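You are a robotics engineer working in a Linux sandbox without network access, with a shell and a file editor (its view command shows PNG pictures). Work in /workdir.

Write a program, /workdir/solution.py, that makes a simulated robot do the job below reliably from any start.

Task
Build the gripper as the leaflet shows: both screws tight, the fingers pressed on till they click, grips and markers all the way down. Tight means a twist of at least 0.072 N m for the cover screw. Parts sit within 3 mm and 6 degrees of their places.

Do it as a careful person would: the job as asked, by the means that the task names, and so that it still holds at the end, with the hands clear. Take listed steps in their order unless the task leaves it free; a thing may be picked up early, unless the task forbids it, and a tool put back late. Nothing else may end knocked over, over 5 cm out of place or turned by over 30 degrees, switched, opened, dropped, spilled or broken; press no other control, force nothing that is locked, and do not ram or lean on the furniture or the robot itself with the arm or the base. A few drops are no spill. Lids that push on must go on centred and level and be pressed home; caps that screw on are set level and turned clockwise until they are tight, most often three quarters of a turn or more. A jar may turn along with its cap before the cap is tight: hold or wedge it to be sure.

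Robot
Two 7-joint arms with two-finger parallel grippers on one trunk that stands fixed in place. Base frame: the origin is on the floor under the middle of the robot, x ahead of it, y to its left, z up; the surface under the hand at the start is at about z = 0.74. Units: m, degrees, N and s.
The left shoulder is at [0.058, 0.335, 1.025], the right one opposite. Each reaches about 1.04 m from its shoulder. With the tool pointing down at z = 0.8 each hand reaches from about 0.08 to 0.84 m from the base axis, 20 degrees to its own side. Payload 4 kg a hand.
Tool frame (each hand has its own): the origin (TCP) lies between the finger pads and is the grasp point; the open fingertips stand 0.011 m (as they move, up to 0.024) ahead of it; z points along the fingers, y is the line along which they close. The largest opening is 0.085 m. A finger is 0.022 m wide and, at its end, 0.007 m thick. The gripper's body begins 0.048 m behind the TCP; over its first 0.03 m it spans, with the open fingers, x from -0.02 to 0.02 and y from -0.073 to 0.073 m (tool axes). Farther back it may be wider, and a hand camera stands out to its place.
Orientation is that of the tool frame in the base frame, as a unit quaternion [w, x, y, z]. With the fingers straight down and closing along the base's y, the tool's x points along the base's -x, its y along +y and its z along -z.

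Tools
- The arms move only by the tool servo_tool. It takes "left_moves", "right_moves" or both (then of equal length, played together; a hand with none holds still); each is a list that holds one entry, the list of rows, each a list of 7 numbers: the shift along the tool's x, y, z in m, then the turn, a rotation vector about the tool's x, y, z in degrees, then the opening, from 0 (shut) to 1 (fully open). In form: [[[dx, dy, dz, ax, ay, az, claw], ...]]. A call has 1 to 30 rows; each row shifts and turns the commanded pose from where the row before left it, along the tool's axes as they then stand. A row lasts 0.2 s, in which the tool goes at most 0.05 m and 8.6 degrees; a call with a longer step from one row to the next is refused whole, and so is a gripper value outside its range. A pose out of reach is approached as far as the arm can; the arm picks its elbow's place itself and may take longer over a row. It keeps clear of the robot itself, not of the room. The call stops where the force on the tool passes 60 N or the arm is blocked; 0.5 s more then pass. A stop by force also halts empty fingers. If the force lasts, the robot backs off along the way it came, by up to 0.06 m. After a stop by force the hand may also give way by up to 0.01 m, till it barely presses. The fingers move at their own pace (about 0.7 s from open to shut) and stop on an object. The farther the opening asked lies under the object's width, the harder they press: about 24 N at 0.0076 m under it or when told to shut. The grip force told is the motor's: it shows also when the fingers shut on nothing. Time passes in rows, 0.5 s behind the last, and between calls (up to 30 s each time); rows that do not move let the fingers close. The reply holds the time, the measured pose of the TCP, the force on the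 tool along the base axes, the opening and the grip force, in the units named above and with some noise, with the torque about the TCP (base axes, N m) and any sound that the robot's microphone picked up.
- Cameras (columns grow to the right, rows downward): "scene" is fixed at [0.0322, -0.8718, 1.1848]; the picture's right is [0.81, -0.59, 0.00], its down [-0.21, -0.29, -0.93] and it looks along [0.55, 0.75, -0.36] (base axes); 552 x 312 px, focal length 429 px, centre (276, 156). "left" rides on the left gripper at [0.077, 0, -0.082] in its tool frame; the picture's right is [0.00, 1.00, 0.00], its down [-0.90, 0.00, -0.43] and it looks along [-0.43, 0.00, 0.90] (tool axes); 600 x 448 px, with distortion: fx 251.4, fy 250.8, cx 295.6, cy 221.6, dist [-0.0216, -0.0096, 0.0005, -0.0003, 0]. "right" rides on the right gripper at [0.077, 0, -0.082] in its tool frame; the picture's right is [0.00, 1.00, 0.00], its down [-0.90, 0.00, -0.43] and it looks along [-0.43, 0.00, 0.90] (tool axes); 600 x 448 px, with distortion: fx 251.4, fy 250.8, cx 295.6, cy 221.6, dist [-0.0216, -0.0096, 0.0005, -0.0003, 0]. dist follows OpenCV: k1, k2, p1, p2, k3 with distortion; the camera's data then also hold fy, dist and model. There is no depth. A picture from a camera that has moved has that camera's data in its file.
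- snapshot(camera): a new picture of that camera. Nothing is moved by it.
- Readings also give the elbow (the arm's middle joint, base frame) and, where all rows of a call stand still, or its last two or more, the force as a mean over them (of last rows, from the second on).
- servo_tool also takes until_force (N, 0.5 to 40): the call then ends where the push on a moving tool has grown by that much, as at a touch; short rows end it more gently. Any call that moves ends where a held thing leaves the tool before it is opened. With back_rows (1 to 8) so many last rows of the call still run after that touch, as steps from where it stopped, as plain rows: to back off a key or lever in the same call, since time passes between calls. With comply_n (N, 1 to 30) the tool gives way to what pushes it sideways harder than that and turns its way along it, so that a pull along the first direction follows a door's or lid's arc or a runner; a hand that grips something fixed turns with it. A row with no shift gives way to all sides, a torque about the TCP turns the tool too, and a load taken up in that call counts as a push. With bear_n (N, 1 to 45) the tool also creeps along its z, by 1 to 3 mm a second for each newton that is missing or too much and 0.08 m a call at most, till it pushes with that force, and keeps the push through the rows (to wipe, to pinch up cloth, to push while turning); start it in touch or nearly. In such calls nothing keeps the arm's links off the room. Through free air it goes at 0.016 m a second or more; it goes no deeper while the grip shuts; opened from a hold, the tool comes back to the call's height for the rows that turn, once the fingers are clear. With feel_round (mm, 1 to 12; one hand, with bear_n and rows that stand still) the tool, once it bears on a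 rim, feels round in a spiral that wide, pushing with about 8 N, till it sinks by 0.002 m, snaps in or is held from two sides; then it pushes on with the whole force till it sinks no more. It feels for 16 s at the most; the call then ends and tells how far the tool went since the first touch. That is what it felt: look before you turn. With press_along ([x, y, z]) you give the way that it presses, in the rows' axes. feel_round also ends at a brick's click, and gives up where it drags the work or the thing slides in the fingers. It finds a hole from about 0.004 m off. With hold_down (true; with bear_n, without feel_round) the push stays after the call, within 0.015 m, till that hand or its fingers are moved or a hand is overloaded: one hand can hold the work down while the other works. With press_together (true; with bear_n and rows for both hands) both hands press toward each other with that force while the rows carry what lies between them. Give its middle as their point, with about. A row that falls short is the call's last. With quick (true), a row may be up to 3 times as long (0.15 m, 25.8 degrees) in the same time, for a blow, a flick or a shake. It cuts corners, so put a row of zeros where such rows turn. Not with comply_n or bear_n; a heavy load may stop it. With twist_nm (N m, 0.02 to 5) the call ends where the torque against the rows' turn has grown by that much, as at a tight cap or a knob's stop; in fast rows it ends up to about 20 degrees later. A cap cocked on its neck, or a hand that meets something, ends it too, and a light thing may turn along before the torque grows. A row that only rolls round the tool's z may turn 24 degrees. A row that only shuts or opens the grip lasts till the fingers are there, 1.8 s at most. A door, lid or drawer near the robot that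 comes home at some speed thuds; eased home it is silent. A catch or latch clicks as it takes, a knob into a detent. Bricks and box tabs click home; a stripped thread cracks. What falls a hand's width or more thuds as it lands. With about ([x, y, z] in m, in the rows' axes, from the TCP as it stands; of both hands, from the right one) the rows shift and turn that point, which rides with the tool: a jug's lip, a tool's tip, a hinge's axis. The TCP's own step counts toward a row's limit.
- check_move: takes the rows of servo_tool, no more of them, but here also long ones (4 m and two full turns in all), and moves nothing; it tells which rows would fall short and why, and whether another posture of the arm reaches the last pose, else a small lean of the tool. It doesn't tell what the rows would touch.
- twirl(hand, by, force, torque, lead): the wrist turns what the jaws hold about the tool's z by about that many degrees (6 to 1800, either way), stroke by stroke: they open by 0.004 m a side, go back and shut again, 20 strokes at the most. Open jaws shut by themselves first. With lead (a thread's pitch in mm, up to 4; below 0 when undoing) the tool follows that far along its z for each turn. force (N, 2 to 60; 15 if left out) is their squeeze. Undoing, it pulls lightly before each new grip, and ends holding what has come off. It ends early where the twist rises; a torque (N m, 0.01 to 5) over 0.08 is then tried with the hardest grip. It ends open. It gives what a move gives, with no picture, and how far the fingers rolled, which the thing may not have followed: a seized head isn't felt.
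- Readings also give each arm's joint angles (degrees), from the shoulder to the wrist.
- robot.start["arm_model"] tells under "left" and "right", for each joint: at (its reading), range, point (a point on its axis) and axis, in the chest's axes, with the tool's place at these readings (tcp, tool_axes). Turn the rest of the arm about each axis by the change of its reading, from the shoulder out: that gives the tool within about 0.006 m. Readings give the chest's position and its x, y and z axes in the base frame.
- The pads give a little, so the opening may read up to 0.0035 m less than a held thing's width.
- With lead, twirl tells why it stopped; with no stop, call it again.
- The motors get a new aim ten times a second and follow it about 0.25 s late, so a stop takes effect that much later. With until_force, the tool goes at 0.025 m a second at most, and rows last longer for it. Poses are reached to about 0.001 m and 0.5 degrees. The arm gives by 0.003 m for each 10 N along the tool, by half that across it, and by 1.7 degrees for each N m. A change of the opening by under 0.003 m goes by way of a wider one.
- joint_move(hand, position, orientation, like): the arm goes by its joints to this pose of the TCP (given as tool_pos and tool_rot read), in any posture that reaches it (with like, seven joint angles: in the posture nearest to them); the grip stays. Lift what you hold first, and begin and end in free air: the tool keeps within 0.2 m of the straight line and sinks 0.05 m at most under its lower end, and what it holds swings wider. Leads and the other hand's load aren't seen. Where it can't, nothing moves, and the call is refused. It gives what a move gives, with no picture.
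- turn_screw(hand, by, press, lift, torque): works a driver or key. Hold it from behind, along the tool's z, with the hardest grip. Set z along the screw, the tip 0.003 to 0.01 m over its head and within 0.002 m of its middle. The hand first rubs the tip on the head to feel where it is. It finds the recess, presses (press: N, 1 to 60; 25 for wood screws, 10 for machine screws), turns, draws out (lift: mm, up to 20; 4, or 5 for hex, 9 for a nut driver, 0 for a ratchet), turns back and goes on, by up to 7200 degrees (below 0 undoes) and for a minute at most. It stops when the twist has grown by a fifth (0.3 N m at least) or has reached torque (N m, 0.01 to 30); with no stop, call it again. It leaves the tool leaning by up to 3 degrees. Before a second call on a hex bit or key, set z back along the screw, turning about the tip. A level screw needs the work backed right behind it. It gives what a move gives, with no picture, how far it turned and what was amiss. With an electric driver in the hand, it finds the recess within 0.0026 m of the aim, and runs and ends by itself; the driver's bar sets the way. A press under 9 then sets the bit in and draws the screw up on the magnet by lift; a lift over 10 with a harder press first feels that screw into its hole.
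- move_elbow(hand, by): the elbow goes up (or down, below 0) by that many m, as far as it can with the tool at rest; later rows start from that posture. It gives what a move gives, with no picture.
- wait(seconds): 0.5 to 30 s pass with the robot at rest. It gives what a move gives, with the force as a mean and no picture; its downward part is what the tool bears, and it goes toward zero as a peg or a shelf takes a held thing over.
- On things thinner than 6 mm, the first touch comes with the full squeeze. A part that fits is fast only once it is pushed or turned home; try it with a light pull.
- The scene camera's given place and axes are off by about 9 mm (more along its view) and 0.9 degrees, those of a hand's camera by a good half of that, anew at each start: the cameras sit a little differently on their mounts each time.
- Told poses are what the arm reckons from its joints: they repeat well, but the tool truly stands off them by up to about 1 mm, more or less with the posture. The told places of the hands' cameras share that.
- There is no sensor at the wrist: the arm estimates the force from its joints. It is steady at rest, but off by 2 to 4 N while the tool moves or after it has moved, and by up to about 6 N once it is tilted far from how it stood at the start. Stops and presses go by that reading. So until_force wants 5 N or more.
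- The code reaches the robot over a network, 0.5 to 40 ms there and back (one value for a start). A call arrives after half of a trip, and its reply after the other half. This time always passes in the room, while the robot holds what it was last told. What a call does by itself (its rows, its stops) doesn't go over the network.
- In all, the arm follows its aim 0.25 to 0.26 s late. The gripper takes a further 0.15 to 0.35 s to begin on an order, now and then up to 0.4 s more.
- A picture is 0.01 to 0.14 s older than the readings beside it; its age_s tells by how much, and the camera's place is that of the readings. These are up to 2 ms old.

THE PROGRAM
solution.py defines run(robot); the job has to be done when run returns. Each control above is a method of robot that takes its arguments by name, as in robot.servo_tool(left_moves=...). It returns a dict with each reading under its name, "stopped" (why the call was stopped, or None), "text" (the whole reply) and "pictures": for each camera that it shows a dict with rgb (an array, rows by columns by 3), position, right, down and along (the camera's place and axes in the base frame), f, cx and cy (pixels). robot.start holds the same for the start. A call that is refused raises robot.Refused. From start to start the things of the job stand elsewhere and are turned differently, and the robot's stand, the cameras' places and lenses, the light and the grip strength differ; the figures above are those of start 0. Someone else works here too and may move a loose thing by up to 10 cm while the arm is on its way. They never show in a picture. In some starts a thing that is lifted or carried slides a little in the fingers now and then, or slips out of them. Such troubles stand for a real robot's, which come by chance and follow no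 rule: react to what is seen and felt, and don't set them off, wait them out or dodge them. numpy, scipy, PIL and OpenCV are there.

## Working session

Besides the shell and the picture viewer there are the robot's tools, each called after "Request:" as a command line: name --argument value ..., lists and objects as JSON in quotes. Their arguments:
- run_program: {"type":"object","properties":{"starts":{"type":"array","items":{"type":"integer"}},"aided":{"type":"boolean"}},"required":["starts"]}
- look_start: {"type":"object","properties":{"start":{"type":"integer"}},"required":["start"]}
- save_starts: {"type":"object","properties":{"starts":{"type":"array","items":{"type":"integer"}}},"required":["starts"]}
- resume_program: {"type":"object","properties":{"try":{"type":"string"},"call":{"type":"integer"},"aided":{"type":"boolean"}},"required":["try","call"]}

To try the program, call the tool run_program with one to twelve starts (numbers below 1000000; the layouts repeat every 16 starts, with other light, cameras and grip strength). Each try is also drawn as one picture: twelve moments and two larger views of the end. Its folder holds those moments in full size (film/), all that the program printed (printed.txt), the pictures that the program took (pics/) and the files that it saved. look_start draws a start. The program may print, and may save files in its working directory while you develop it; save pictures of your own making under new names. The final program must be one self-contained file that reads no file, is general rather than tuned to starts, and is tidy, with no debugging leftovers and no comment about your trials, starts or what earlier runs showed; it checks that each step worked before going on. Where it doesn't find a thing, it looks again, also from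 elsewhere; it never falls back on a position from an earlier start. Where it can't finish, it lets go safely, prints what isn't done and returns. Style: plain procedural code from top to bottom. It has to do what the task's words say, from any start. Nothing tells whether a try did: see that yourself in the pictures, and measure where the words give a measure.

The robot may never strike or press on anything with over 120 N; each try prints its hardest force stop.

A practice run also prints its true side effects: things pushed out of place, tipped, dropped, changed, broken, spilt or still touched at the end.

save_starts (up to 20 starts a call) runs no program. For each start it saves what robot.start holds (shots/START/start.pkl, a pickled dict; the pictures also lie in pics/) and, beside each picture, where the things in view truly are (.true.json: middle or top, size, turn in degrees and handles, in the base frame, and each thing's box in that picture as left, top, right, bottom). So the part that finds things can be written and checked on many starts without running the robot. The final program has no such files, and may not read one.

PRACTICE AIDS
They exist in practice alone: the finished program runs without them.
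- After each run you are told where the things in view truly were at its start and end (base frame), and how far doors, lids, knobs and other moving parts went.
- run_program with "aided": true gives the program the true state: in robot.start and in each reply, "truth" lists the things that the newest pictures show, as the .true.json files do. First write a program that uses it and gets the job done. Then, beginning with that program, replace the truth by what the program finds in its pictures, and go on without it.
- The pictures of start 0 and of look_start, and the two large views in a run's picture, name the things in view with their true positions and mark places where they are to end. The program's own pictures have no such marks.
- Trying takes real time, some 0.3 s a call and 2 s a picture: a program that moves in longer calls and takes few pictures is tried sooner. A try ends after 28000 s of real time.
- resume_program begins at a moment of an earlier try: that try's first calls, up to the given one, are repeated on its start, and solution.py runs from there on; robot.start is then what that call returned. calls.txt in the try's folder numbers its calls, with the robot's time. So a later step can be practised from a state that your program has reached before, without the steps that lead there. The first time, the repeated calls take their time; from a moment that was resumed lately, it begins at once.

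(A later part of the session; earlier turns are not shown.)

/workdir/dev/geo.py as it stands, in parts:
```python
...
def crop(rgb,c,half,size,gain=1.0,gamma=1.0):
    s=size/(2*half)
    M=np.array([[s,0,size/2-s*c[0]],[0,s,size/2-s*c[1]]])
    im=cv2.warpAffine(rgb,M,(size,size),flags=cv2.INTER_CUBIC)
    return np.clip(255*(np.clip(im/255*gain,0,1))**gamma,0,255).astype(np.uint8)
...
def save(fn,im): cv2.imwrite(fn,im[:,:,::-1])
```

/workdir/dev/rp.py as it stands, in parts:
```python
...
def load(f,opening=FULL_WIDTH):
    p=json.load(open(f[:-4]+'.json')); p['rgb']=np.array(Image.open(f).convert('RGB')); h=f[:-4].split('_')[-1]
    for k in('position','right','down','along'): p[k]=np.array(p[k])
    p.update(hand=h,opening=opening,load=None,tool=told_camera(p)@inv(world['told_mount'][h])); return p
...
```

Request:
run_program --starts '[50,64]'

```text
start 50: the program ran to its end; ended at 1491 s after 833 calls; force stops 0; side effects: none; picture: runs/057_start50/film.png
truly, at the start (base frame, m): gripper housing middle [0.616, -0.11, 0.766], turned 5.0 degrees; servo middle [0.691, 0.109, 0.762], turned -51.0 degrees; pinion middle [0.365, 0.005, 0.743], turned -134.0 degrees; jaw rack middle [0.551, 0.139, 0.757], turned -54.0 degrees; jaw rack middle [0.429, -0.278, 0.756], turned 162.0 degrees; slotted cover middle [0.685, 0.233, 0.744], turned 100.0 degrees; finger grip middle [0.492, 0.06, 0.752], turned 153.0 degrees; finger marker middle [0.411, -0.342, 0.747], turned 101.0 degrees; finger grip middle [0.506, -0.144, 0.752], turned -15.0 degrees; finger marker middle [0.668, 0.025, 0.749], turned 132.0 degrees; cover screw middle [0.598, 0.032, 0.75], turned -116.0 degrees; cover screw middle [0.48, -0.11, 0.75], turned 84.0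 degrees; gripper finger middle [0.62, -0.021, 0.767], turned -131.0 degrees; gripper finger middle [0.698, -0.23, 0.767], turned 73.0 degrees; cross screwdriver middle [0.629, -0.376, 0.755], turned 178.0 degrees; rover battery middle [0.509, -0.58, 0.753], turned -90.0 degrees
truly, at the end (base frame, m): gripper housing middle [0.36, -0.134, 0.764], turned 90.0 degrees; slotted cover middle [0.361, -0.134, 0.795], turned 89.0 degrees; finger grip middle [0.361, -0.168, 0.848], turned 89.0 degrees; finger marker middle [0.36, -0.191, 0.823], turned 89.0 degrees; finger grip middle [0.362, -0.1, 0.848], turned -91.0 degrees; finger marker middle [0.362, -0.078, 0.823], turned 90.0 degrees; gripper finger middle [0.36, -0.181, 0.827], turned 89.0 degrees; gripper finger middle [0.362, -0.088, 0.827], turned -91.0 degrees; rover battery middle [0.509, -0.58, 0.753], turned -90.0 degrees; cross screwdriver middle [0.631, -0.378, 0.755], turned 179.0 degrees; rover deck middle [0.649, -0.555, 0.748], turned -90.0 degrees; gear motor middle [0.509, -0.691, 0.751], turned 90.0 degrees; rover wheel middle [0.596, -0.691, 0.772], turned 0.0 degrees; range sensor middle [0.677, -0.69, 0.755], turned -90.0 degrees
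  138 s  Fitted: servo
  168 s  Fitted: pinion
  202 s  Fitted: rack
  237 s  Fitted: rack
  279 s  Fitted: cover
  344 s  Fitted: screw
  386 s  Fitted: screw
  734 s  Tightened: screw
 1007 s  Trying again: the screwdriver does not get the screw home
 1128 s  Tightened: screw
 1210 s  Fitted: finger
 1260 s  Fitted: finger
 1302 s  Fitted: grip
 1346 s  Fitted: grip
 1351 s  Trying again: the marker needs another grasp
 1397 s  Fitted: marker
 1407 s  Trying again: the marker needs another grasp
 1484 s  Fitted: marker
The gripper is built.

start 64: the program ran to its end; ended at 1113 s after 695 calls; force stops 0; side effects: none; picture: runs/057_start64/film.png
truly, at the start (base frame, m): gripper housing middle [0.379, -0.022, 0.764], turned 112.0 degrees; servo middle [0.588, 0.138, 0.762], turned -103.0 degrees; pinion middle [0.499, -0.485, 0.745], turned -69.0 degrees; jaw rack middle [0.777, 0.074, 0.757], turned -170.0 degrees; jaw rack middle [0.662, -0.314, 0.757], turned 35.0 degrees; slotted cover middle [0.545, 0.012, 0.744], turned -86.0 degrees; finger grip middle [0.391, 0.105, 0.75], turned -43.0 degrees; finger marker middle [0.421, -0.133, 0.747], turned -39.0 degrees; finger grip middle [0.626, -0.111, 0.752], turned 95.0 degrees; finger marker middle [0.683, -0.192, 0.749], turned -16.0 degrees; cover screw middle [0.592, -0.263, 0.75], turned -119.0 degrees; cover screw middle [0.572, -0.146, 0.75], turned 37.0 degrees; gripper finger middle [0.726, 0.247, 0.765], turned -105.0 degrees; gripper finger middle [0.562, -0.194, 0.767], turned -118.0 degrees
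truly, at the end (base frame, m): gripper housing middle [0.33, -0.03, 0.764], turned 90.0 degrees; servo middle [0.33, -0.03, 0.768], turned -90.0 degrees; pinion middle [0.33, -0.03, 0.785], turned -63.0 degrees; jaw rack middle [0.324, -0.022, 0.797], turned -89.0 degrees; jaw rack middle [0.336, -0.038, 0.797], turned 90.0 degrees; slotted cover middle [0.325, -0.031, 0.812], turned -89.0 degrees; finger grip middle [0.391, 0.105, 0.75], turned -43.0 degrees; finger marker middle [0.421, -0.133, 0.747], turned -39.0 degrees; finger grip middle [0.626, -0.111, 0.752], turned 95.0 degrees; finger marker middle [0.683, -0.192, 0.749], turned -16.0 degrees; cover screw middle [0.592, -0.263, 0.75], turned -119.0 degrees; cover screw middle [0.572, -0.146, 0.75], turned 37.0 degrees; gripper finger middle [0.726, 0.247, 0.765], turned -105.0 degrees; gripper finger middle [0.562, -0.194, 0.767], turned -118.0 degrees; cross screwdriver middle [0.641, -0.448, 0.755], turned 177.0 degrees; rover battery middle [0.509, -0.68, 0.753], turned -90.0 degrees
  121 s  Trying again: the servo slipped out of the fingers
  226 s  Fitted: servo
  265 s  Fitted: pinion
  298 s  Fitted: rack
  365 s  Fitted: rack
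  391 s  Trying again: the cover slipped out of the fingers
  484 s  Trying again: no cover is to be seen
  568 s  Trying again: no cover is to be seen
  672 s  Trying again: no cover is to be seen
  779 s  Trying again: no cover is to be seen
  881 s  Trying again: no cover is to be seen
  986 s  Trying again: no cover is to be seen
 1104 s  Stopped: no cover is to be seen
Not done: fit a cover, fit a screw, fit a screw, fit a finger, fit a finger, fit a grip, fit a grip, fit a marker, fit a marker, tighten a screw, tighten a screw
```

View /workdir/runs/057_start50/film.png

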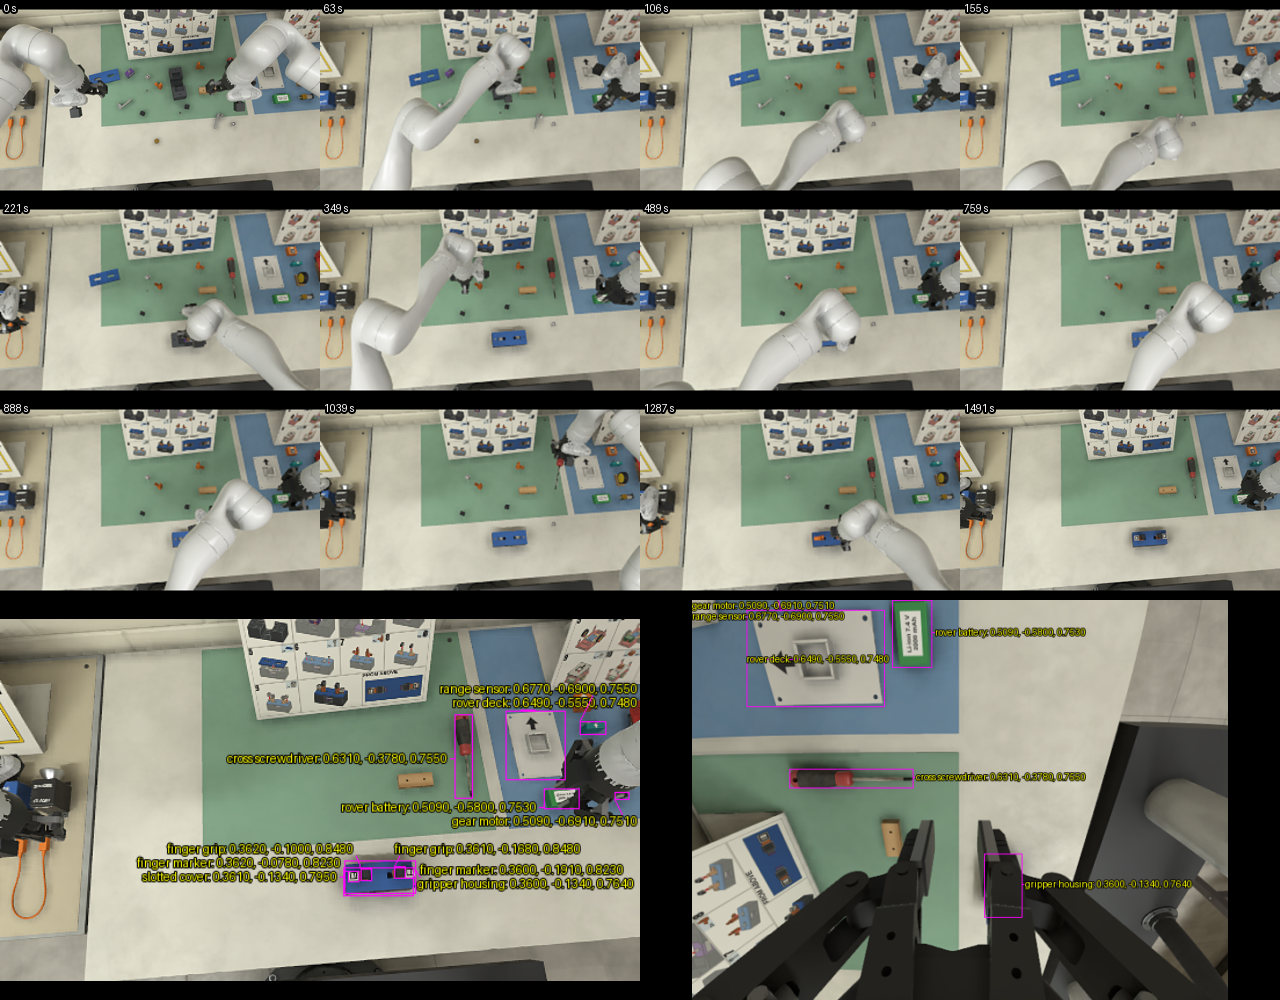

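View /workdir/runs/057_start64/film.png

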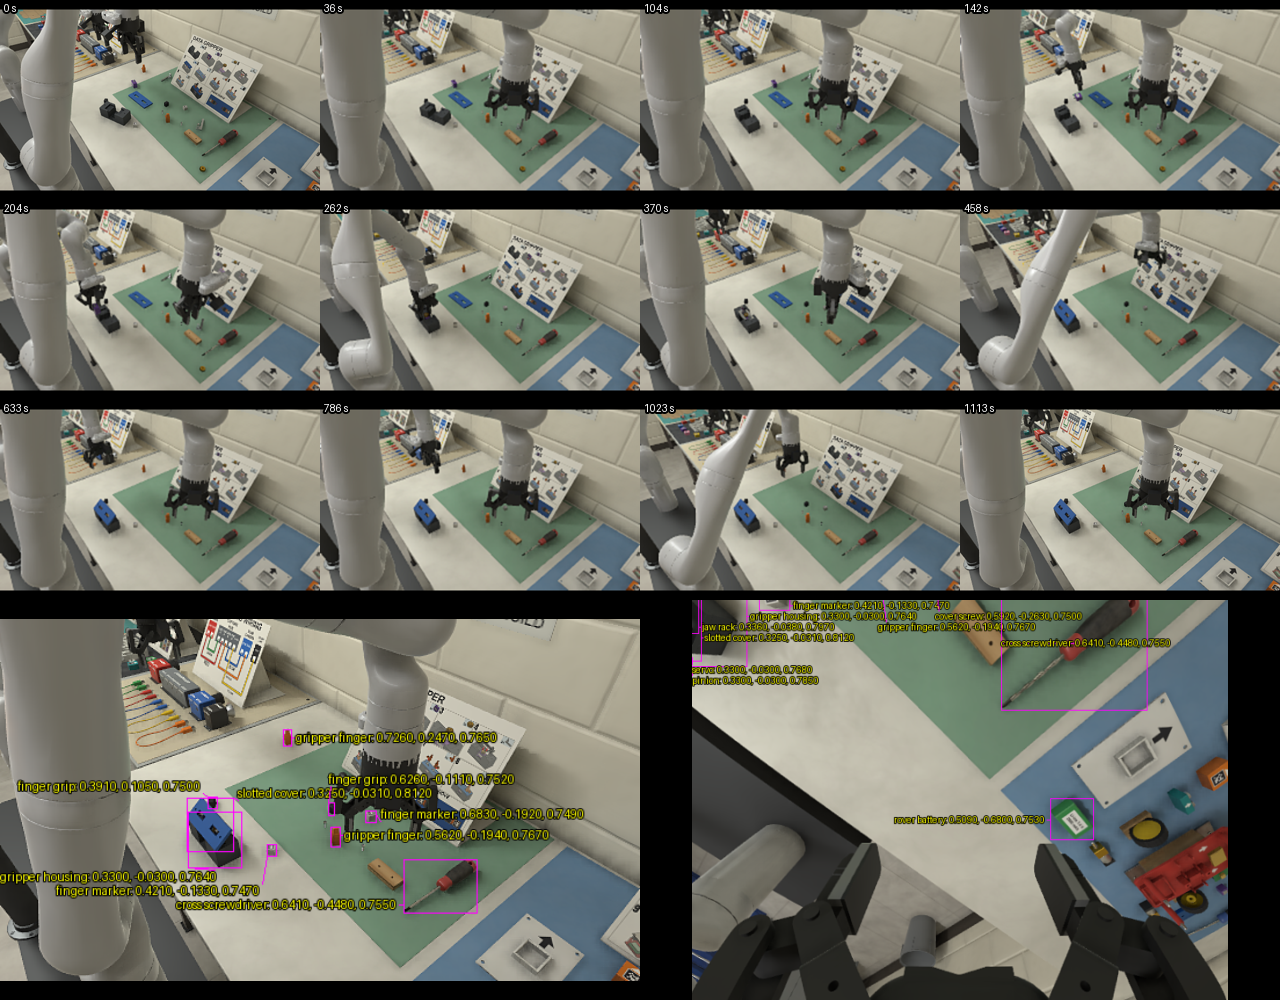

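```bash
cd /workdir; cat runs/057_start64/printed.txt; ls runs/057_start64/pics | wc -l; grep -n "" runs/057_start64/calls.txt | awk -F'[ :]+' '$0 ~ / 3[7-9][0-9]\.[0-9]/' | cut -c1-200 | head -40; grep -n "turn_screw" runs/057_start50/calls.txt | cut -c1-260
```

```text
  121 s  Trying again: the servo slipped out of the fingers
  226 s  Fitted: servo
  265 s  Fitted: pinion
  298 s  Fitted: rack
  365 s  Fitted: rack
  391 s  Trying again: the cover slipped out of the fingers
  484 s  Trying again: no cover is to be seen
  568 s  Trying again: no cover is to be seen
  672 s  Trying again: no cover is to be seen
  779 s  Trying again: no cover is to be seen
  881 s  Trying again: no cover is to be seen
  986 s  Trying again: no cover is to be seen
 1104 s  Stopped: no cover is to be seen
Not done: fit a cover, fit a screw, fit a screw, fit a finger, fit a finger, fit a grip, fit a grip, fit a marker, fit a marker, tighten a screw, tighten a screw
510
231:231 373.3 s servo_tool
232:232 373.3 s snapshot
233:233 374.2 s servo_tool
234:234 377.3 s servo_tool
235:235 377.3 s snapshot
236:236 378.4 s servo_tool
237:237 379.3 s servo_tool
238:238 380.2 s servo_tool
239:239 381.1 s servo_tool
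240:240 382.0 s servo_tool
241:241 384.1 s servo_tool
242:242 385.2 s servo_tool
243:243 388.1 s servo_tool
244:244 388.1 s snapshot
245:245 390.3 s servo_tool
246:246 391.2 s servo_tool
247:247 392.5 s servo_tool
248:248 393.6 s servo_tool
249:249 396.7 s servo_tool
250:250 396.7 s snapshot
251:251 399.1 s servo_tool
252:252 399.1 s snapshot
```

```bash
cd /workdir; ls runs/057_start50 runs/057_start50/film | head -40; ls runs/057_start50/pics | tail -12; grep -n "^def " solution.py | tr '\n' ' ' | cut -c1-6000; echo; sed -n '/^def run/,$p' solution.py
```

```text
runs/057_start50:
calls.txt
film
film.png
pics
printed.txt
solution.py

runs/057_start50/film:
00_0s.png
01_63s.png
02_106s.png
03_155s.png
04_221s.png
05_349s.png
06_489s.png
07_759s.png
08_888s.png
09_1039s.png
10_1287s.png
11_1491s.png
874_left.json
874_left.png
882_left.json
882_left.png
883_left.json
883_left.png
885_left.json
885_left.png
889_left.json
889_left.png
891_left.json
891_left.png
31:def pose(rot=None, at=(0, 0, 0)): 38:def shift(x=0.0, y=0.0, z=0.0): 42:def turn(axis, degrees): 46:def twist(d): 50:def untwist(T): 54:def inv(T): 58:def moved(T, points): 62:def squared(axes): 67:def told_camera(picture): 71:def angle(A, B): 76:def lean(A, B=np.eye(4)): 81:def heading(T): 85:def norm(v): 89:def unit(v): 97:def tool_down(at, yaw=0.0, tilt=0.0): 104:def setup(robot): 119:def report(text): 123:def act(control, **args): 132:def tool(hand): 137:def joints(hand): 141:def width(hand): 145:def shoulder(hand): 149:def other(hand): 153:def forward(hand, q): 164:def follow(hand, q, path): 186:def between(A, B, step=0.04, degrees=8.0): 192:def swing(A, B, extra): 203:def play(hand, path, opening=None, still=0, **options): 225:def trust_reading(hand, share, turning=True): 233:def move(hand, goal, opening=None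, step=0.04, **options): 237:def settle(hand, goal, within=0.25 * MM): 250:def raised(T, z): 254:def brushing(hand, path, mate): 269:def route(hand, goal, z, mate=None): 285:def raise_elbow(hand, sunk=30): 292:def travel(hand, goal, z, opening=None): 302:def bearing(hand, at): 307:def handiest(hand, goals, z): 318:def park(hand): 328:def rect(x0, x1, y0, y1): 332:def disc(radius, x=0.0, corners=24): 337:def ring(outline, z): 341:def prism(outline, z0, z1, top=None): 345:def box(x0, x1, y0, y1, z0, z1): 349:def capped(x0, x1, y0, y1, z0, z1, c): 354:def around(solids, times=2): 359:def normal(polygon): 364:def planes_of(solid): 374:def hull_of(solids): 379:def distance(hull, points): 385:def gap(A, T, B, far=0.03): 396:def hidden(hull, points, eye): 405:def probes_in(solids, hull): 417:def shape_of(solids, drawings=(), step=1.0): 445:def only(shape, keep): 449:def merged(pieces): 459:def make_shapes(): 501:def fingertip(opening): 506:def link(half_width, y0, z0, y1, z1, radius): 514:def hand_solids(opening, grown=0.0): 526:def hand_shape(opening): 532:def outside_of_hand(opening): 542:def pads_shape(opening): 554:def look(hand): 560:def camera(picture): 564:def pixels(picture, seen): 574:def project(picture, points): 578:def rays(picture, uv): 585:def on_level(picture, uv, z): 592:def in_frame(picture, uv, border=4): 596:def smooth(picture): 602:def sample(image, uv): 607:def own_hand(picture): 614:def edges_in_view(picture, shape, T, screens=()): 627:def edge_offsets(picture, uv, across, reach): 640:def evidence(picture, shape, T, k, reach): 663:def adjoint(T): 671:def belief(mm, degrees, axes=np.eye(4)): 677:def loosened(H, b, slack): 683:def fit(shape, T, views, expected, sureness, reaches=(3, 2, 1.5, 1.2)): 697:def edge_maps(picture): 708:def slide(picture, shape, T,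 screens, span): 723:def calibrate(hand, pictures): 758:def shape(thing): 762:def housing(): 768:def middle(thing): 773:def apart(things, *but): 777:def screens(picture, spot, *but): 786:def dot(radius): 790:def covered(picture, hull, T): 799:def colour_map(picture): 823:def silhouette(picture, things): 837:def unexplained(picture): 843:def standing_free(thing, maps): 852:def showing(maps, points, bits): 865:def table_grid(low, high, z, step=0.002): 869:def best_views(maps, spot, most=4): 875:def edge_match(views, model, T, shifts): 889:def guesses(kind, rest, maps, low, high): 920:def rests_of(kind, fallen=True): 940:def level(thing, T): 947:def measure(thing, pictures, start=None, reaches=(3, 2, 1.5, 1.2)): 954:def find(kind, pictures, low, high, rests): 1009:def alike(kind): 1015:def cheapest(options): 1019:def clearance(T, opening, *but): 1025:def crowding(room, wanted=0.008): 1029:def cruise(): 1035:def in_reach(hand, T): 1039:def effort(hand, T): 1043:def holds(thing, pinches, tilts, rests, suits=lambda G, wide: True): 1062:def top_holds(kind): 1066:def takeovers(kind, G, wide): 1072:def room_to_grasp(thing, G, opening): 1078:def plan_grasp(thing, grasps, onward): 1098:def plan_seat(hand, kind, G, wide, seat, depth): 1114:def map_ground(pictures): 1131:def cell_of(points): 1135:def room_map(*but): 1143:def site_costs(spots, footprint, *but): 1153:def best_site(footprint, *but): 1160:def known(kind): 1164:def loose(kind): 1168:def forget(thing): 1173:def doubt(thing): 1179:def present(thing, pictures, T): 1185:def candidates(kind, pictures, low, high, fallen): 1193:def take_stock(pictures, low, high, fallen=()): 1205:def sweep(aside=0.0): 1220:def survey(): 1228:def look_round(spot): 1247:def search(kind): 1260:def slid_over(picture, thing, span): 1272:def bar_contrast(picture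, T): 1278:def on_its_head(picture, top): 1285:def confirm(thing, picture): 1301:def best_fit(fits, expected): 1306:def check_hold(hand, picture, way=-UP): 1321:def round_spot(picture, image, centre, outline, radius, spans): 1334:def check_tip(hand, pictures): 1350:def check_screw(hand, picture): 1360:def hole_in_cover(picture, seat): 1368:def assembled(parts): 1372:def rebuild(): 1377:def check_work(pictures): 1386:def upright(T): 1390:def in_line(T): 1395:def fit_fitted(parts, pictures, expected, steps, sureness): 1408:def check_train(root, pictures): 1421:def shut_on(hand, wide, opening): 1430:def grasp(thing, hand, G, wide, opening): 1453:def take(hand, thing, G): 1461:def pick(thing, hand, G, wide, opening): 1470:def let_go(hand): 1476:def footprint(thing): 1484:def set_down(hand): 1497:def lay(hand, end): 1510:def plan_move(thing): 1520:def meet(giver, options): 1550:def turn_over(giver): 1564:def shift_aside(thing): 1578:def recover(keep=("screwdriver", "screw")): 1592:def insist(step, *args, tries=8): 1603:def place_housing(): 1624:def seat_of(kind, parent, place): 1630:def fetch(kind, seat): 1657:def tool_over(hand, seat, height): 1662:def height_over(hand, seat): 1666:def take_aim(hand, parent, place): 1689:def sink(hand, seat, height, force): 1698:def lower_home(hand, seat, feeling): 1713:def peck(hand, seat, rim, radii): 1726:def feel_tip(hand, beside, reach, step): 1738:def thread_in(hand, seat): 1753:def square_cover(): 1788:def centre_jaw(hand, root): 1801:def inspect(hand, part, rides): 1816:def press_on(hand, part, f

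def run(robot):
    setup(robot)
    try:
        build()
    except Trouble as trouble:
        report("Stopped: " + str(trouble))
        recover(["screwdriver"])
    try:
        insist(stand_clear, tries=3)
    except Trouble as trouble:
        report("Stopped: " + str(trouble))
    print("Not done: " + ", ".join(undone()) if undone() else "The gripper is built.")
```

```bash
cd /workdir; grep -n "is to be seen" solution.py; sed -n '/^def fit_cover/,/^def [a-z_]*(/p' solution.py; ls runs/057_start64/pics | grep -E "^(24[0-9]|25[0-9])_"
```

```text
1257:    raise Trouble("no " + kind + " is to be seen")
243_left.json
243_left.png
246_left.json
246_left.png
256_left.json
256_left.png
258_left.json
258_left.png
```

```bash
cd /workdir; sed -n '1160,1305p;1421,1470p;1578,1602p;1624,1690p;1753,1787p' solution.py; sed -n '/^def fit_part/,/^def stand_clear/p' solution.py | head -150
```

```text
def known(kind):
    return [thing for thing in world["things"] + world["built"] + list(world["held"].values()) if thing and thing["kind"] == kind]


def loose(kind):
    return [thing for thing in world["things"] if thing["kind"] == kind]


def forget(thing):
    world["things"] = apart(world["things"], thing)
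    world["last_seen"][thing["kind"]] = thing["pose"]


def doubt(thing):
    """Forgets a thing, and notes that it is not worth going there for it again."""
    forget(thing)
    world["doubts"].append((thing["kind"], middle(thing)))


def present(thing, pictures, T):
    """The share of a thing's inside, at a pose, in which the pictures show something other than plain ground."""
    yes, seen = showing([(picture, colour_map(picture)) for picture in pictures], moved(T, shape(thing)["probes"]), -1)
    return (yes.sum() + 1) / (seen.sum() + 1)


def candidates(kind, pictures, low, high, fallen):
    """What find gives, rated lower where a close look has found nothing before."""
    found = find(kind, pictures, low, high, rests_of(kind, fallen))
    for thing in found:
        thing["rating"] -= 0.15 * sum(was == kind and norm(spot - middle(thing)) < 0.008 for was, spot in world["doubts"])
    return sorted(found, key=lambda thing: -thing["rating"])


def take_stock(pictures, low, high, fallen=()):
    """Forgets the things that the pictures show to be gone, and finds the missing ones in a patch of the table."""
    for thing in world["things"]:
        if thing["kind"] != "leaflet" and present(thing, pictures, thing["pose"]) < 0.45:
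            forget(thing)
    for kind, (count, _, _) in KINDS.items():
        missing = count - len(known(kind))
        if missing > 0:
            found = candidates(kind, pictures, low, high, kind in fallen)
            world["things"] += [thing for thing in found if thing["rating"] > 0.33][:missing]


def sweep(aside=0.0):
    """Pictures of the whole table."""
    pictures, row = [], [(0.42, 0.94, 0), (0.57, 0.94, 0), (0.70, 0.96, 12)]
    if any(from_behind(hand) for hand in HANDS):
        put_back()
    for hand, lanes in (("right", (-0.38, -0.12)), ("left", (0.36, 0.12))):
        park(other(hand))
        for y, stops in zip(lanes, (row, row[::-1])):
            for x, z, tilt in stops:
                goals = [(abs(yaw) / 30, tool_down((x - aside, y + aside, z), yaw, tilt)) for yaw in (0, -15, 15, -30, 30)]
                travel(hand, handiest(hand, goals, z), z, None if world["held"][hand] else FULL_WIDTH)
                pictures.append(look(hand))
    return pictures


def survey():
    pictures = sweep()
    for hand in HANDS:
        calibrate(hand, [picture for picture in pictures if picture["hand"] == hand])
    take_stock(pictures, *BENCH)
    map_ground(pictures)


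def look_round(spot):
    """Close pictures of the table round a spot."""
    hand = min(HANDS, key=lambda hand: norm(spot - shoulder(hand)) + bool(world["held"][hand]) + from_behind(hand))
    park(other(hand))
    pictures = []
    for dx, dy in ((0.03, 0.06), (0.03, -0.06), (-0.05, -0.05), (-0.05, 0.05)):
        goals = []
        for yaw, tilt, up in itertools.product((0, -30, 30, -60, 60, 180), (0, 20, 40), (0.095, 0.13, 0.17)):
            T = shift(spot[0] + dx, spot[1] + dy, world["table"]) @ tool_down((0, 0, 0), bearing(hand, spot) + yaw, tilt) @ shift(z=-up)
            if in_reach(hand, T) and T[2, 3] > world["table"] + 0.085 and clearance(T, FULL_WIDTH) > 0.02:
                goals.append((abs(yaw) / 60 + tilt / 30 + up * 15, T))
        try:
            travel(hand, handiest(hand, goals, cruise()), cruise(), None if world["held"][hand] else FULL_WIDTH)
            pictures.append(look(hand))
        except Trouble:
            continue
    return pictures


def search(kind):
    """Looks for a part where it was last, then wherever something like it shows on the whole table."""
    spots = [moved(world["last_seen"][kind], world["shapes"][kind]["probes"][0])] if kind in world["last_seen"] else []
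    for aside in (0.04, -0.03, None):
        for spot in spots:
            take_stock(look_round(spot), spot[:2] - 0.17, spot[:2] + 0.17, [kind])
            if loose(kind):
                return
        if aside:
            spots = [middle(thing) for thing in candidates(kind, sweep(aside), *BENCH, True)[:3]]
    raise Trouble("no " + kind + " is to be seen")


def slid_over(picture, thing, span):
    """The poses, the best first, at which a thing fits a picture when it is slid and turned a little on the table."""
    found, centre = [], middle(thing)
    hiding = screens(picture, centre, thing)
    for yaw in (0, -7, 7, -14, 14):
        if abs(yaw) < 180 / KINDS[thing["kind"]][1]:
            T = shift(*centre) @ turn("z", yaw) @ shift(*-centre) @ thing["pose"]
            match, step = slide(picture, shape(thing), T, hiding, span)
            found.append((-match, shift(*on_level(picture, project(picture, centre) + step, centre[2])[0] - centre) @ T))
    return [T for _, T in sorted(found, key=lambda option: option[0])]


def bar_contrast(picture, T):
    """How much darker a marker's top is along the place of its bar than beside it."""
    lines = moved(T, np.array([ring([(x, y) for y in (-3, -1, 1, 3)], 18.1) for x in (-2.03, -4.07, 0.5)]))
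    return sample(smooth(picture), project(picture, lines)).mean((1, 2)) @ [-2, 1, 1]


def on_its_head(picture, top):
    """Tells whether the top of a grip or a marker, at a pose, shows the dark socket that belongs underneath."""
    spots = moved(top, np.array([[(0.6, 0, 0), (6.2, 8, 0), (-6.2, 8, 0), (6.2, -8, 0), (-6.2, -8, 0)]]) * MM)
    centre, *rim = sample(smooth(picture), project(picture, spots))[0].mean(1)
    return centre < 0.62 * min(rim)


def confirm(thing, picture):
    """Measures a thing in a close picture, or forgets it if it isn't there."""
    fits = [measure(thing, [picture], T) for T in [thing["pose"]] + slid_over(picture, thing, 14)[:2]]
    T, support = max(fits, key=lambda result: result[1])
    if thing["kind"] == "marker" and lean(T) < 30:
        T, support = measure(thing, [picture], max((T @ turn("z", a) for a in (0, 90, 180, 270)),
                                                       key=lambda S: bar_contrast(picture, S)))
    if support < (0.2 if thing["kind"] == "screw" else 0.38) or present(thing, [picture], T) < 0.6:
        doubt(thing)
        raise Trouble("the " + thing["kind"] + " is not where it was")
    top = shift(z=shape(thing)["corners"][:, 2].max())
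    if thing["kind"] in ("grip", "marker") and lean(T) < 30 and on_its_head(picture, T @ top):
        T, thing["rest"] = (S @ top @ turn("x", 180) for S in (T, thing["rest"]))
    thing["pose"] = T


def best_fit(fits, expected):
    """Of several (pose, support) results the best; those far from the expected pose have to be better to count."""
    return max(fits, key=lambda result: result[1] - 12 * norm(result[0][:3, 3] - expected[:3, 3]))


def shut_on(hand, wide, opening):
    """Shuts the fingers. Tells whether they hold something of this width; if not, they open again."""
    play(hand, [], 0.0, still=2)
    if -3.5 * MM < width(hand) - wide < 2 * MM:
        return True
    play(hand, [], opening, still=2)
    return False


def grasp(thing, hand, G, wide, opening):
    """Looks at a thing from close by and shuts the fingers on it."""
    planned = thing["pose"]
    travel(hand, planned @ G @ shift(z=-0.065), cruise(), opening)
    above = look(hand)
    confirm(thing, above)
    if angle(planned, thing["pose"]) > 25 or clearance(thing["pose"] @ G, opening, thing) < 0:
        raise Trouble("the " + thing["kind"] + " needs another grasp")
    move(hand, thing["pose"] @ G @ shift(z=-0.06))
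    if move(hand, thing["pose"] @ G @ shift(z=-0.003), step=0.005, until_force=9, still=1):
        raise Trouble("something is in the fingers' way")
    between_pads = look(hand)
    T = measure(thing, [above, between_pads])[0]
    if present(thing, [between_pads], T) < 0.28:
        forget(thing)
        raise Trouble("the " + thing["kind"] + " has been moved")
    thing["pose"] = T
    settle(hand, T @ G, 0.4 * MM)
    if not shut_on(hand, wide, opening):
        forget(thing)
        raise Trouble("the fingers did not close on the " + thing["kind"])


def take(hand, thing, G):
    """Notes that a hand now holds a thing, which its pads have centred and squared."""
    pads = shift(z=0.015)
    off = untwist(inv(tool(hand) @ pads) @ thing["pose"] @ G @ pads)
    thing.update(in_hand=pads @ twist(off * [1, 0, 1, 0, 1, 0]) @ inv(G @ pads), wide=width(hand))
    world["held"][hand] = thing


def pick(thing, hand, G, wide, opening):
    park(other(hand))
    grasp(thing, hand, G, wide, opening)
    take(hand, thing, G)
    forget(thing)
    thing.pop("seat", None)
    move(hand, shift(z=0.02) @ world["aim"][hand], step=0.007)


def let_go(hand):
def recover(keep=("screwdriver", "screw")):
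    """After a trouble: draws the hands back, and puts down what they hold unless it is of a kind to keep."""
    for hand in HANDS:
        try:
            if world["held"][hand]:
                move(hand, raised(world["aim"][hand], carrying(hand)), step=0.01)
                if world["held"][hand]["kind"] not in keep:
                    set_down(hand)
            elif tool(hand)[2, 3] < cruise():
                let_go(hand)
        except Trouble as trouble:
            report("Could not draw back: " + str(trouble))


def insist(step, *args, tries=8):
    """Tries a step until it works."""
    for _ in range(tries - 1):
        try:
            return step(*args)
        except Trouble as trouble:
            report("Trying again: " + str(trouble))
            recover()
    return step(*args)


def seat_of(kind, parent, place):
    """Where a part belongs, in the housing's axes; place is given in the axes of its parent, if it has one."""
    entry = shift(z=FITS[kind][0] * MM)
    return upright(parent["seat"] @ place @ entry) @ inv(entry) if parent else place


def fetch(kind, seat):
    """Takes up a part so that it can be fitted, by way of another spot if need be. Returns the hand."""
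    depth = FITS[kind][0] * MM
    tilts, sunk = (range(-60, 61, 15), shift(z=-depth)) if kind == "screw" else ([0], np.eye(4))
    for attempt in range(4):
        for hand in HANDS:
            if world["held"][hand] and world["held"][hand]["kind"] == kind:
                return hand
            raise_elbow(hand)
        for misfit in [thing for thing in loose(kind) if "seat" in thing]:
            shift_aside(misfit)
        if not loose(kind):
            search(kind)
        options = [(*plan_grasp(thing, holds(thing, PINCHES[kind][0], tilts, [thing["rest"], sunk]),
                                lambda hand, G, wide: plan_seat(hand, kind, G, wide, seat, depth)[0]), thing)
                   for thing in loose(kind) if lean(thing["rest"]) < 45]
        cost, plan, thing = cheapest(options) if options else (np.inf, None, None)
        awkward = loose(kind) if cost > (20 if kind == "screw" else 5) else []
        detour, nearest = cheapest((plan_move(one)[0] + 2.5 + 3 * attempt, one) for one in awkward)
        if cost < detour:
            pick(thing, *plan)
            thing["rest"] = np.eye(4)
            return plan[0]
        shift_aside(nearest)
    raise Trouble("the " + kind + " cannot be taken the right way")


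def tool_over(hand, seat, height):
    """The tool's pose that puts the part in its fingers at a height over a seat."""
    return housing()["pose"] @ seat @ shift(z=height) @ inv(world["held"][hand]["in_hand"])


def height_over(hand, seat):
    return (inv(housing()["pose"] @ seat) @ tool(hand) @ world["held"][hand]["in_hand"])[2, 3]


def take_aim(hand, parent, place):
    """Looks at the part and its seat from the side and from just over it. Returns the seat."""
    kind, pictures = world["held"][hand]["kind"], []
    depth = FITS[kind][0] * MM
    park(other(hand))
    for height, aside in ((0.04, 0.065 if kind == "cover" else 0.04), (0.008, 0)):
        goal = tool_over(hand, seat_of(kind, parent, place), depth + height)
        if pictures:
            move(hand, raised(goal, tool(hand)[2, 3]))
            move(hand, shift(z=0.027 * (kind == "marker")) @ goal, still=1)
            if kind == "marker" and move(hand, goal, step=0.004, until_force=8, still=1):
                raise Trouble("the fingers do not get past the grip")
        else:
            travel(hand, raised(goal @ shift(y=aside), cruise()), carrying(hand))
        pictures.append(look(hand))
        if kind != "screw":
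            check_hold(hand, pictures[-1])
        check_work(pictures)
        if parent:
            check_train(parent["root"], pictures)
    return seat_of(kind, parent, place)


def sink(hand, seat, height, force):
    """Lowers the part to a height over its seat, or until it bears with a force. Returns the height that it got to."""
def square_cover():
    """Brings the loose cover flush with the housing: pushes both from each end, then pinches their sides."""
    place_housing()
    work, free = housing(), [hand for hand in HANDS if not world["held"][hand]]

    def down_at(x, yaw, opening=0.0):
        return work["pose"] @ tool_down((x * MM, 0, 0.041 + fingertip(opening)), yaw)

    cost, *way = cheapest((effort(hand, down_at(93, yaw)) + effort(hand, down_at(-93, yaw)), hand, yaw)
                          for hand in free for yaw in (0, 180))
    if cost == np.inf:
        raise Trouble("the fingers cannot get at the cover")
    hand, yaw = way
    park(other(hand))
    for k, (begin, end) in enumerate(((89, 78), (-93, -82))):
        if clearance(down_at(begin, yaw), 0.0, work) > 2 * MM:
            travel(hand, raised(down_at(begin, yaw), cruise()), cruise(), 0.0)
            if k == 0:
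                check_work([look(hand)])
            move(hand, shift(z=0.022) @ down_at(begin, yaw), step=0.02, still=1)
            if not move(hand, down_at(begin, yaw), step=0.005, until_force=9):
                move(hand, down_at(end, yaw), step=0.003, still=1)
                move(hand, down_at(begin, yaw))
    pinch = down_at(-33, yaw, 58 * MM)
    travel(hand, raised(pinch, cruise()), cruise(), 0.075)
    move(hand, shift(z=0.022) @ pinch, step=0.02, still=1)
    if move(hand, pinch, step=0.005, until_force=9, still=1) or not shut_on(hand, 58 * MM, 0.075):
        raise Trouble("the cover cannot be set square")
    let_go(hand)
    move(hand, raised(world["aim"][hand], cruise()), step=0.02)
    cover = known("cover")[0]
    cover["seat"] = shift(z=cover["seat"][2, 3])
    rebuild()
```

```bash
cd /workdir; sed -n '1801,1900p' solution.py; python - <<'E'
from PIL import Image
import glob
fs=['runs/057_start64/pics/%s_left.png'%n for n in (243,246,256,258)]
im=Image.new('RGB',(1200,896))
for i,f in enumerate(fs): im.paste(Image.open(f),((i%2)*600,(i//2)*448))
im.save('v/s64_cover.png')
fs=sorted(glob.glob('runs/057_start50/pics/*_left.png'))[-4:]
im=Image.new('RGB',(1200,896))
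for i,f in enumerate(fs): im.paste(Image.open(f),((i%2)*600,(i//2)*448))
im.save('v/s50_end.png')
E
```

```text
def inspect(hand, part, rides):
    """Looks at a fitted part from two sides. Returns the pose that it has on the housing, and how well that fits."""
    start, pictures = world["aim"][hand], []
    for goal in (start @ shift(z=-0.02), raised(start @ shift(y=-0.035), cruise())):
        move(hand, goal, still=1)
        pictures.append(look(hand))
    check_work(pictures)
    if rides:
        check_train(part["root"], pictures)
    slack = 0.7 if rides else 1.5
    T, support = fit_fitted([part], pictures, part["seat"], [(0, 0, z * MM) for z in (0, 3, 6)],
                            belief([slack, slack, 3], [1.5, 1.5, 3]))
    return T, support


def press_on(hand, part, force):
    """Presses on the top of a fitted part with the shut fingers."""
    corners = shape(part)["corners"]
    top = housing()["pose"] @ part["seat"] @ shift(*corners[corners[:, 2] > corners[:, 2].max() - 0.1 * MM].mean(0))
    goals = [top @ tool_down((0, 0, fingertip(0) + 0.01), yaw) for yaw in range(0, 360, 45)]
    travel(hand, handiest(hand, [(crowding(clearance(T @ shift(z=0.008), 0)), T) for T in goals], cruise()), cruise(), 0.0)
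    move(hand, world["aim"][hand] @ shift(z=0.012 + force * 0.0006), step=0.0012, until_force=force, still=1)
    move(hand, raised(world["aim"][hand], top[2, 3] + 0.045), step=0.01)


def seated(part, T, support):
    off = inv(part["seat"]) @ T
    return support > 0.3 and off[2, 3] < FITS[part["kind"]][2] * MM and norm(off[:2, 3]) < 2.5 * MM and lean(off) < 3.5


def check_fit(hand, part, snaps):
    """Makes sure that a part sits, pressing on it if need be; a finger sits once there has been another snap."""
    kind, rides = part["kind"], world["built"][part["root"]]["kind"] == "rack" != part["kind"]
    T, support = inspect(hand, part, rides)
    if support > 0.3 and (world["snaps"] == snaps if kind == "finger" else not seated(part, T, support)):
        press_on(hand, dict(part, seat=T), FITS[kind][1] + 8)
        T, support = inspect(hand, part, rides)
    if not (world["snaps"] > snaps if kind == "finger" else seated(part, T, support)):
        world["built"].pop()
        rebuild()
        part.update(pose=housing()["pose"] @ T, rest=shift(z=T[2, 3]))
        world["things"].append(part)
        raise Trouble("the " + kind + " does not sit right")
    if not rides:
        part["seat"] = shift(*T[:2, 3], part["seat"][2, 3]) @ turn("z", heading(T))
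        rebuild()


def add(kind, parent, place):
    """Fetches a part, fits it and checks that it sits. Returns it."""
    place_housing()
    hand = fetch(kind, seat_of(kind, parent, place))
    part, depth = world["held"][hand], FITS[kind][0] * MM
    S = plan_seat(hand, kind, inv(part["in_hand"]), part["wide"], seat_of(kind, parent, place), depth)[1]
    if S is None:
        set_down(hand)
        raise Trouble("the " + kind + " cannot be fitted as it is held")
    for attempt in range(5 if kind == "screw" else 3):
        if kind == "screw" and attempt in (1, 3):
            square_cover()
        seat, snaps = take_aim(hand, parent, place @ S), world["snaps"]
        if thread_in(hand, seat) if kind == "screw" else lower_home(hand, seat, attempt > 0):
            break
        move(hand, shift(z=depth + 0.01 - height_over(hand, seat)) @ world["aim"][hand], step=0.004)
    else:
        raise Trouble("the " + kind + " does not go in")
    world["held"][hand] = None
    part.update(seat=seat, root=parent["root"] if parent else len(world["built"]))
    world["built"].append(part)
    rebuild()
    if kind == "marker":
        centre_jaw(hand, part["root"])
    let_go(hand)
    if kind != "screw":
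        check_fit(hand, part, snaps)
    report("Fitted: " + kind)
    return part


# ---------------------------------------------------------------- the screwdriver

def from_behind(hand):
    """Tells whether a hand holds the screwdriver along its fingers."""
    load = world["held"][hand]
    return bool(load) and load["kind"] == "screwdriver" and lean(load["in_hand"], DOWN) < 45


def carrying(hand):
    """A height of the TCP at which a hand passes over all the parts with what it holds."""
    load = world["held"][hand]
    hang = moved(load["in_hand"], shape(load)["corners"])[:, 2].max() if load else 0
    return cruise() + max(0.0, hang - 0.04)


def hand_over(giver, grasps, wide):
    """Passes the screwdriver, lying level, to the other hand, which takes it by one of these grasps."""
    side = np.sign(shoulder(giver if from_behind(giver) else other(giver))[1])
    park(other(giver))
    raise_elbow(giver)
    if from_behind(giver):
```

View /workdir/v/s64_cover.png

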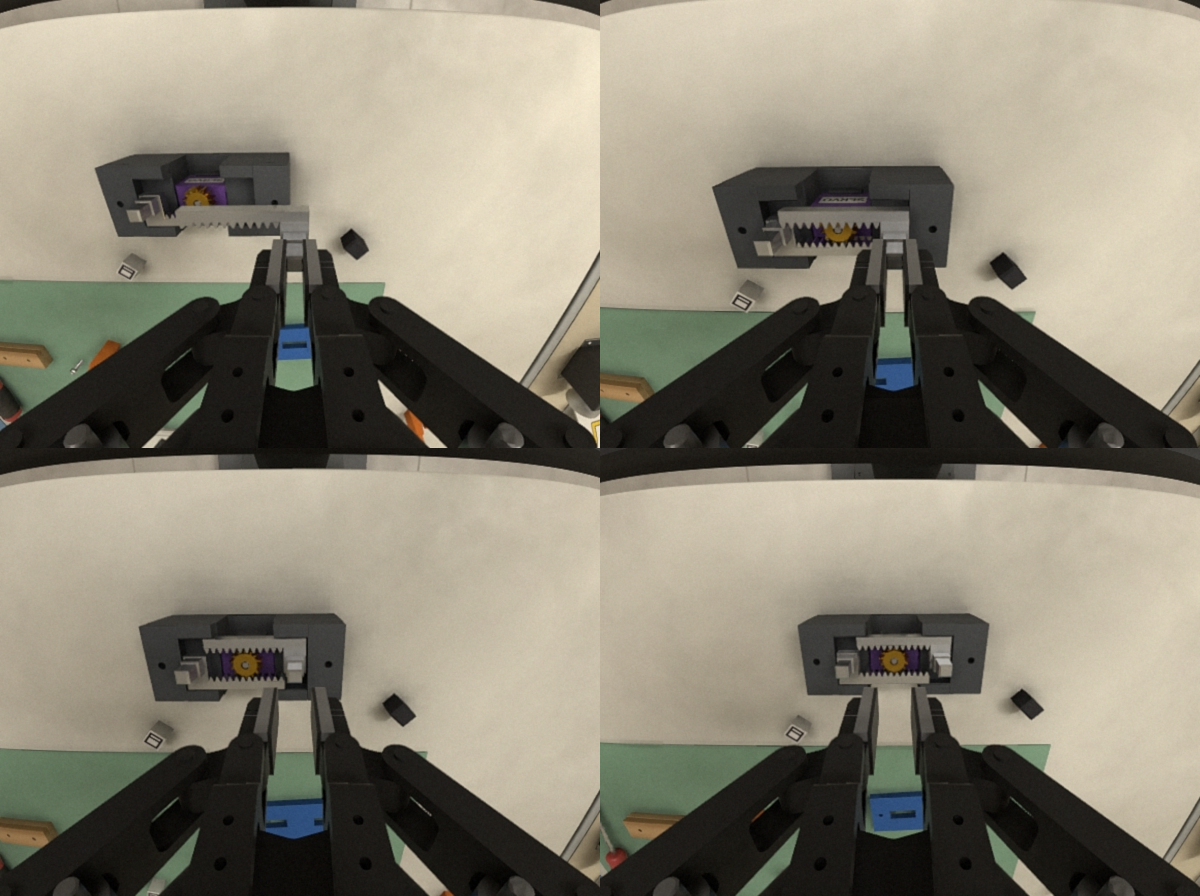

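View /workdir/v/s50_end.png

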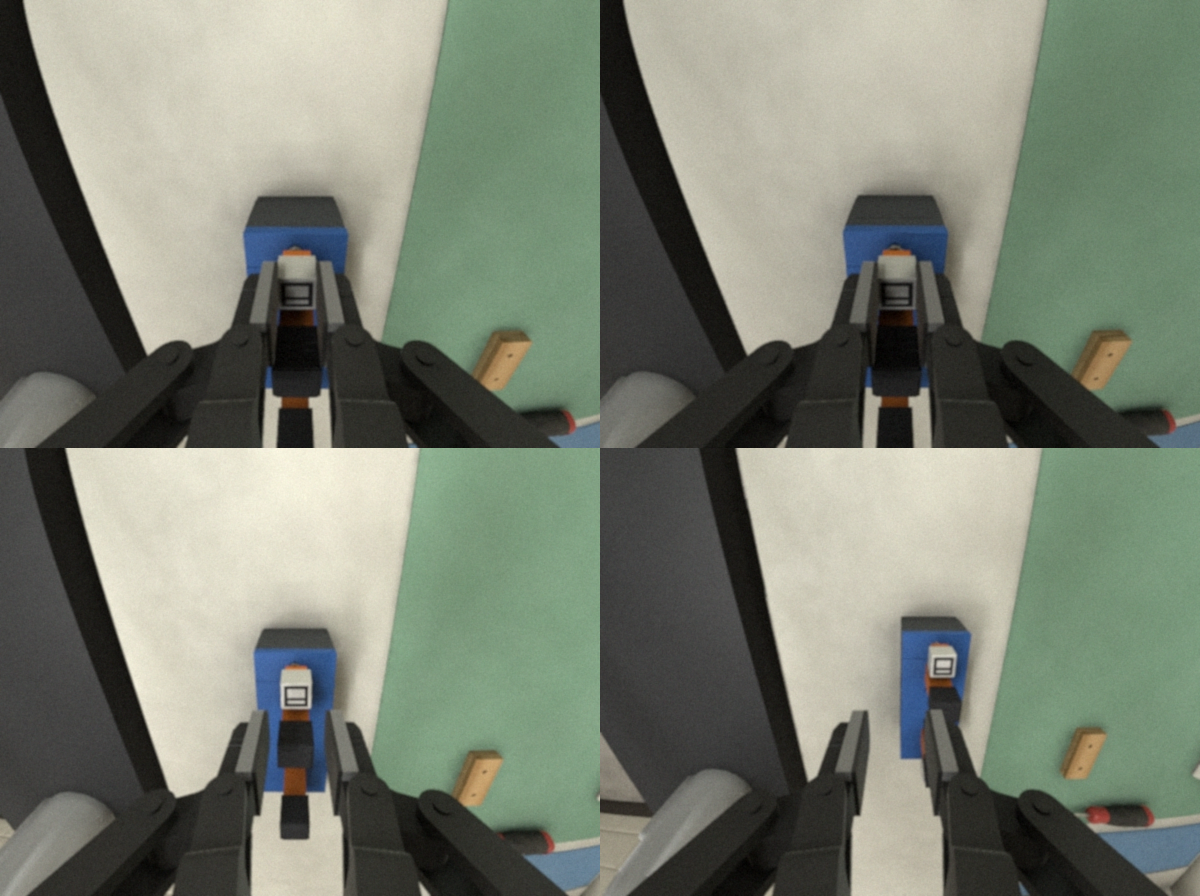

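```bash
cd /workdir; cmp solution.py runs/057_start50/solution.py && echo "same as tested"; grep -nE "open\(|pickle|truth|imwrite|\.save\(" solution.py; awk '$2>1095 && $2<1215' runs/057_start50/calls.txt | grep -v servo_tool | head -30; python - <<'E'
import glob,json,re
from PIL import Image
calls=[l.split() for l in open('runs/057_start50/calls.txt') if l[0].isdigit()]
snaps=[float(c[1]) for c in calls if c[3]=='snapshot']
fs=sorted(glob.glob('runs/057_start50/pics/*.png'))
print(len(snaps),len(fs))
fs=[f for f in fs if not f.split('/')[-1].startswith('000_')]
print(len(fs), json.load(open(fs[-1][:-3]+'json')).keys())
if len(fs)==len(snaps):
    pick=[(t,f) for t,f in zip(snaps,fs) if 1110<t<1215]
else:
    pick=[(0,f) for f in fs[-62:-40]]
print(pick)
pick=pick[-12:]
im=Image.new('RGB',(1600,900))
for i,(t,f) in enumerate(pick):
    im.paste(Image.open(f).crop((100,50,500,350)),((i%4)*400,(i//4)*300))
im.save('v/s50_screws.png')
E
```

```text
same as tested
591 1096.3 s snapshot
594 1098.6 s snapshot
596 1105.8 s snapshot
604 1122.3 s snapshot
607 1128.5 s move_elbow
608 1129.7 s move_elbow
611 1139.0 s snapshot
613 1141.7 s snapshot
620 1156.8 s snapshot
625 1165.3 s move_elbow
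628 1173.4 s snapshot
631 1177.6 s snapshot
637 1187.3 s snapshot
640 1191.4 s snapshot
651 1208.6 s snapshot
653 1209.8 s snapshot
152 155
152 dict_keys(['position', 'right', 'down', 'along', 'f', 'cx', 'cy', 'fy', 'dist', 'model', 'age_s'])
[(1122.3, 'runs/057_start50/pics/659_left.png'), (1139.0, 'runs/057_start50/pics/666_left.png'), (1141.7, 'runs/057_start50/pics/668_right.png'), (1156.8, 'runs/057_start50/pics/676_right.png'), (1173.4, 'runs/057_start50/pics/684_left.png'), (1177.6, 'runs/057_start50/pics/687_left.png'), (1187.3, 'runs/057_start50/pics/693_left.png'), (1191.4, 'runs/057_start50/pics/696_left.png'), (1208.6, 'runs/057_start50/pics/707_left.png'), (1209.8, 'runs/057_start50/pics/709_left.png')]
```

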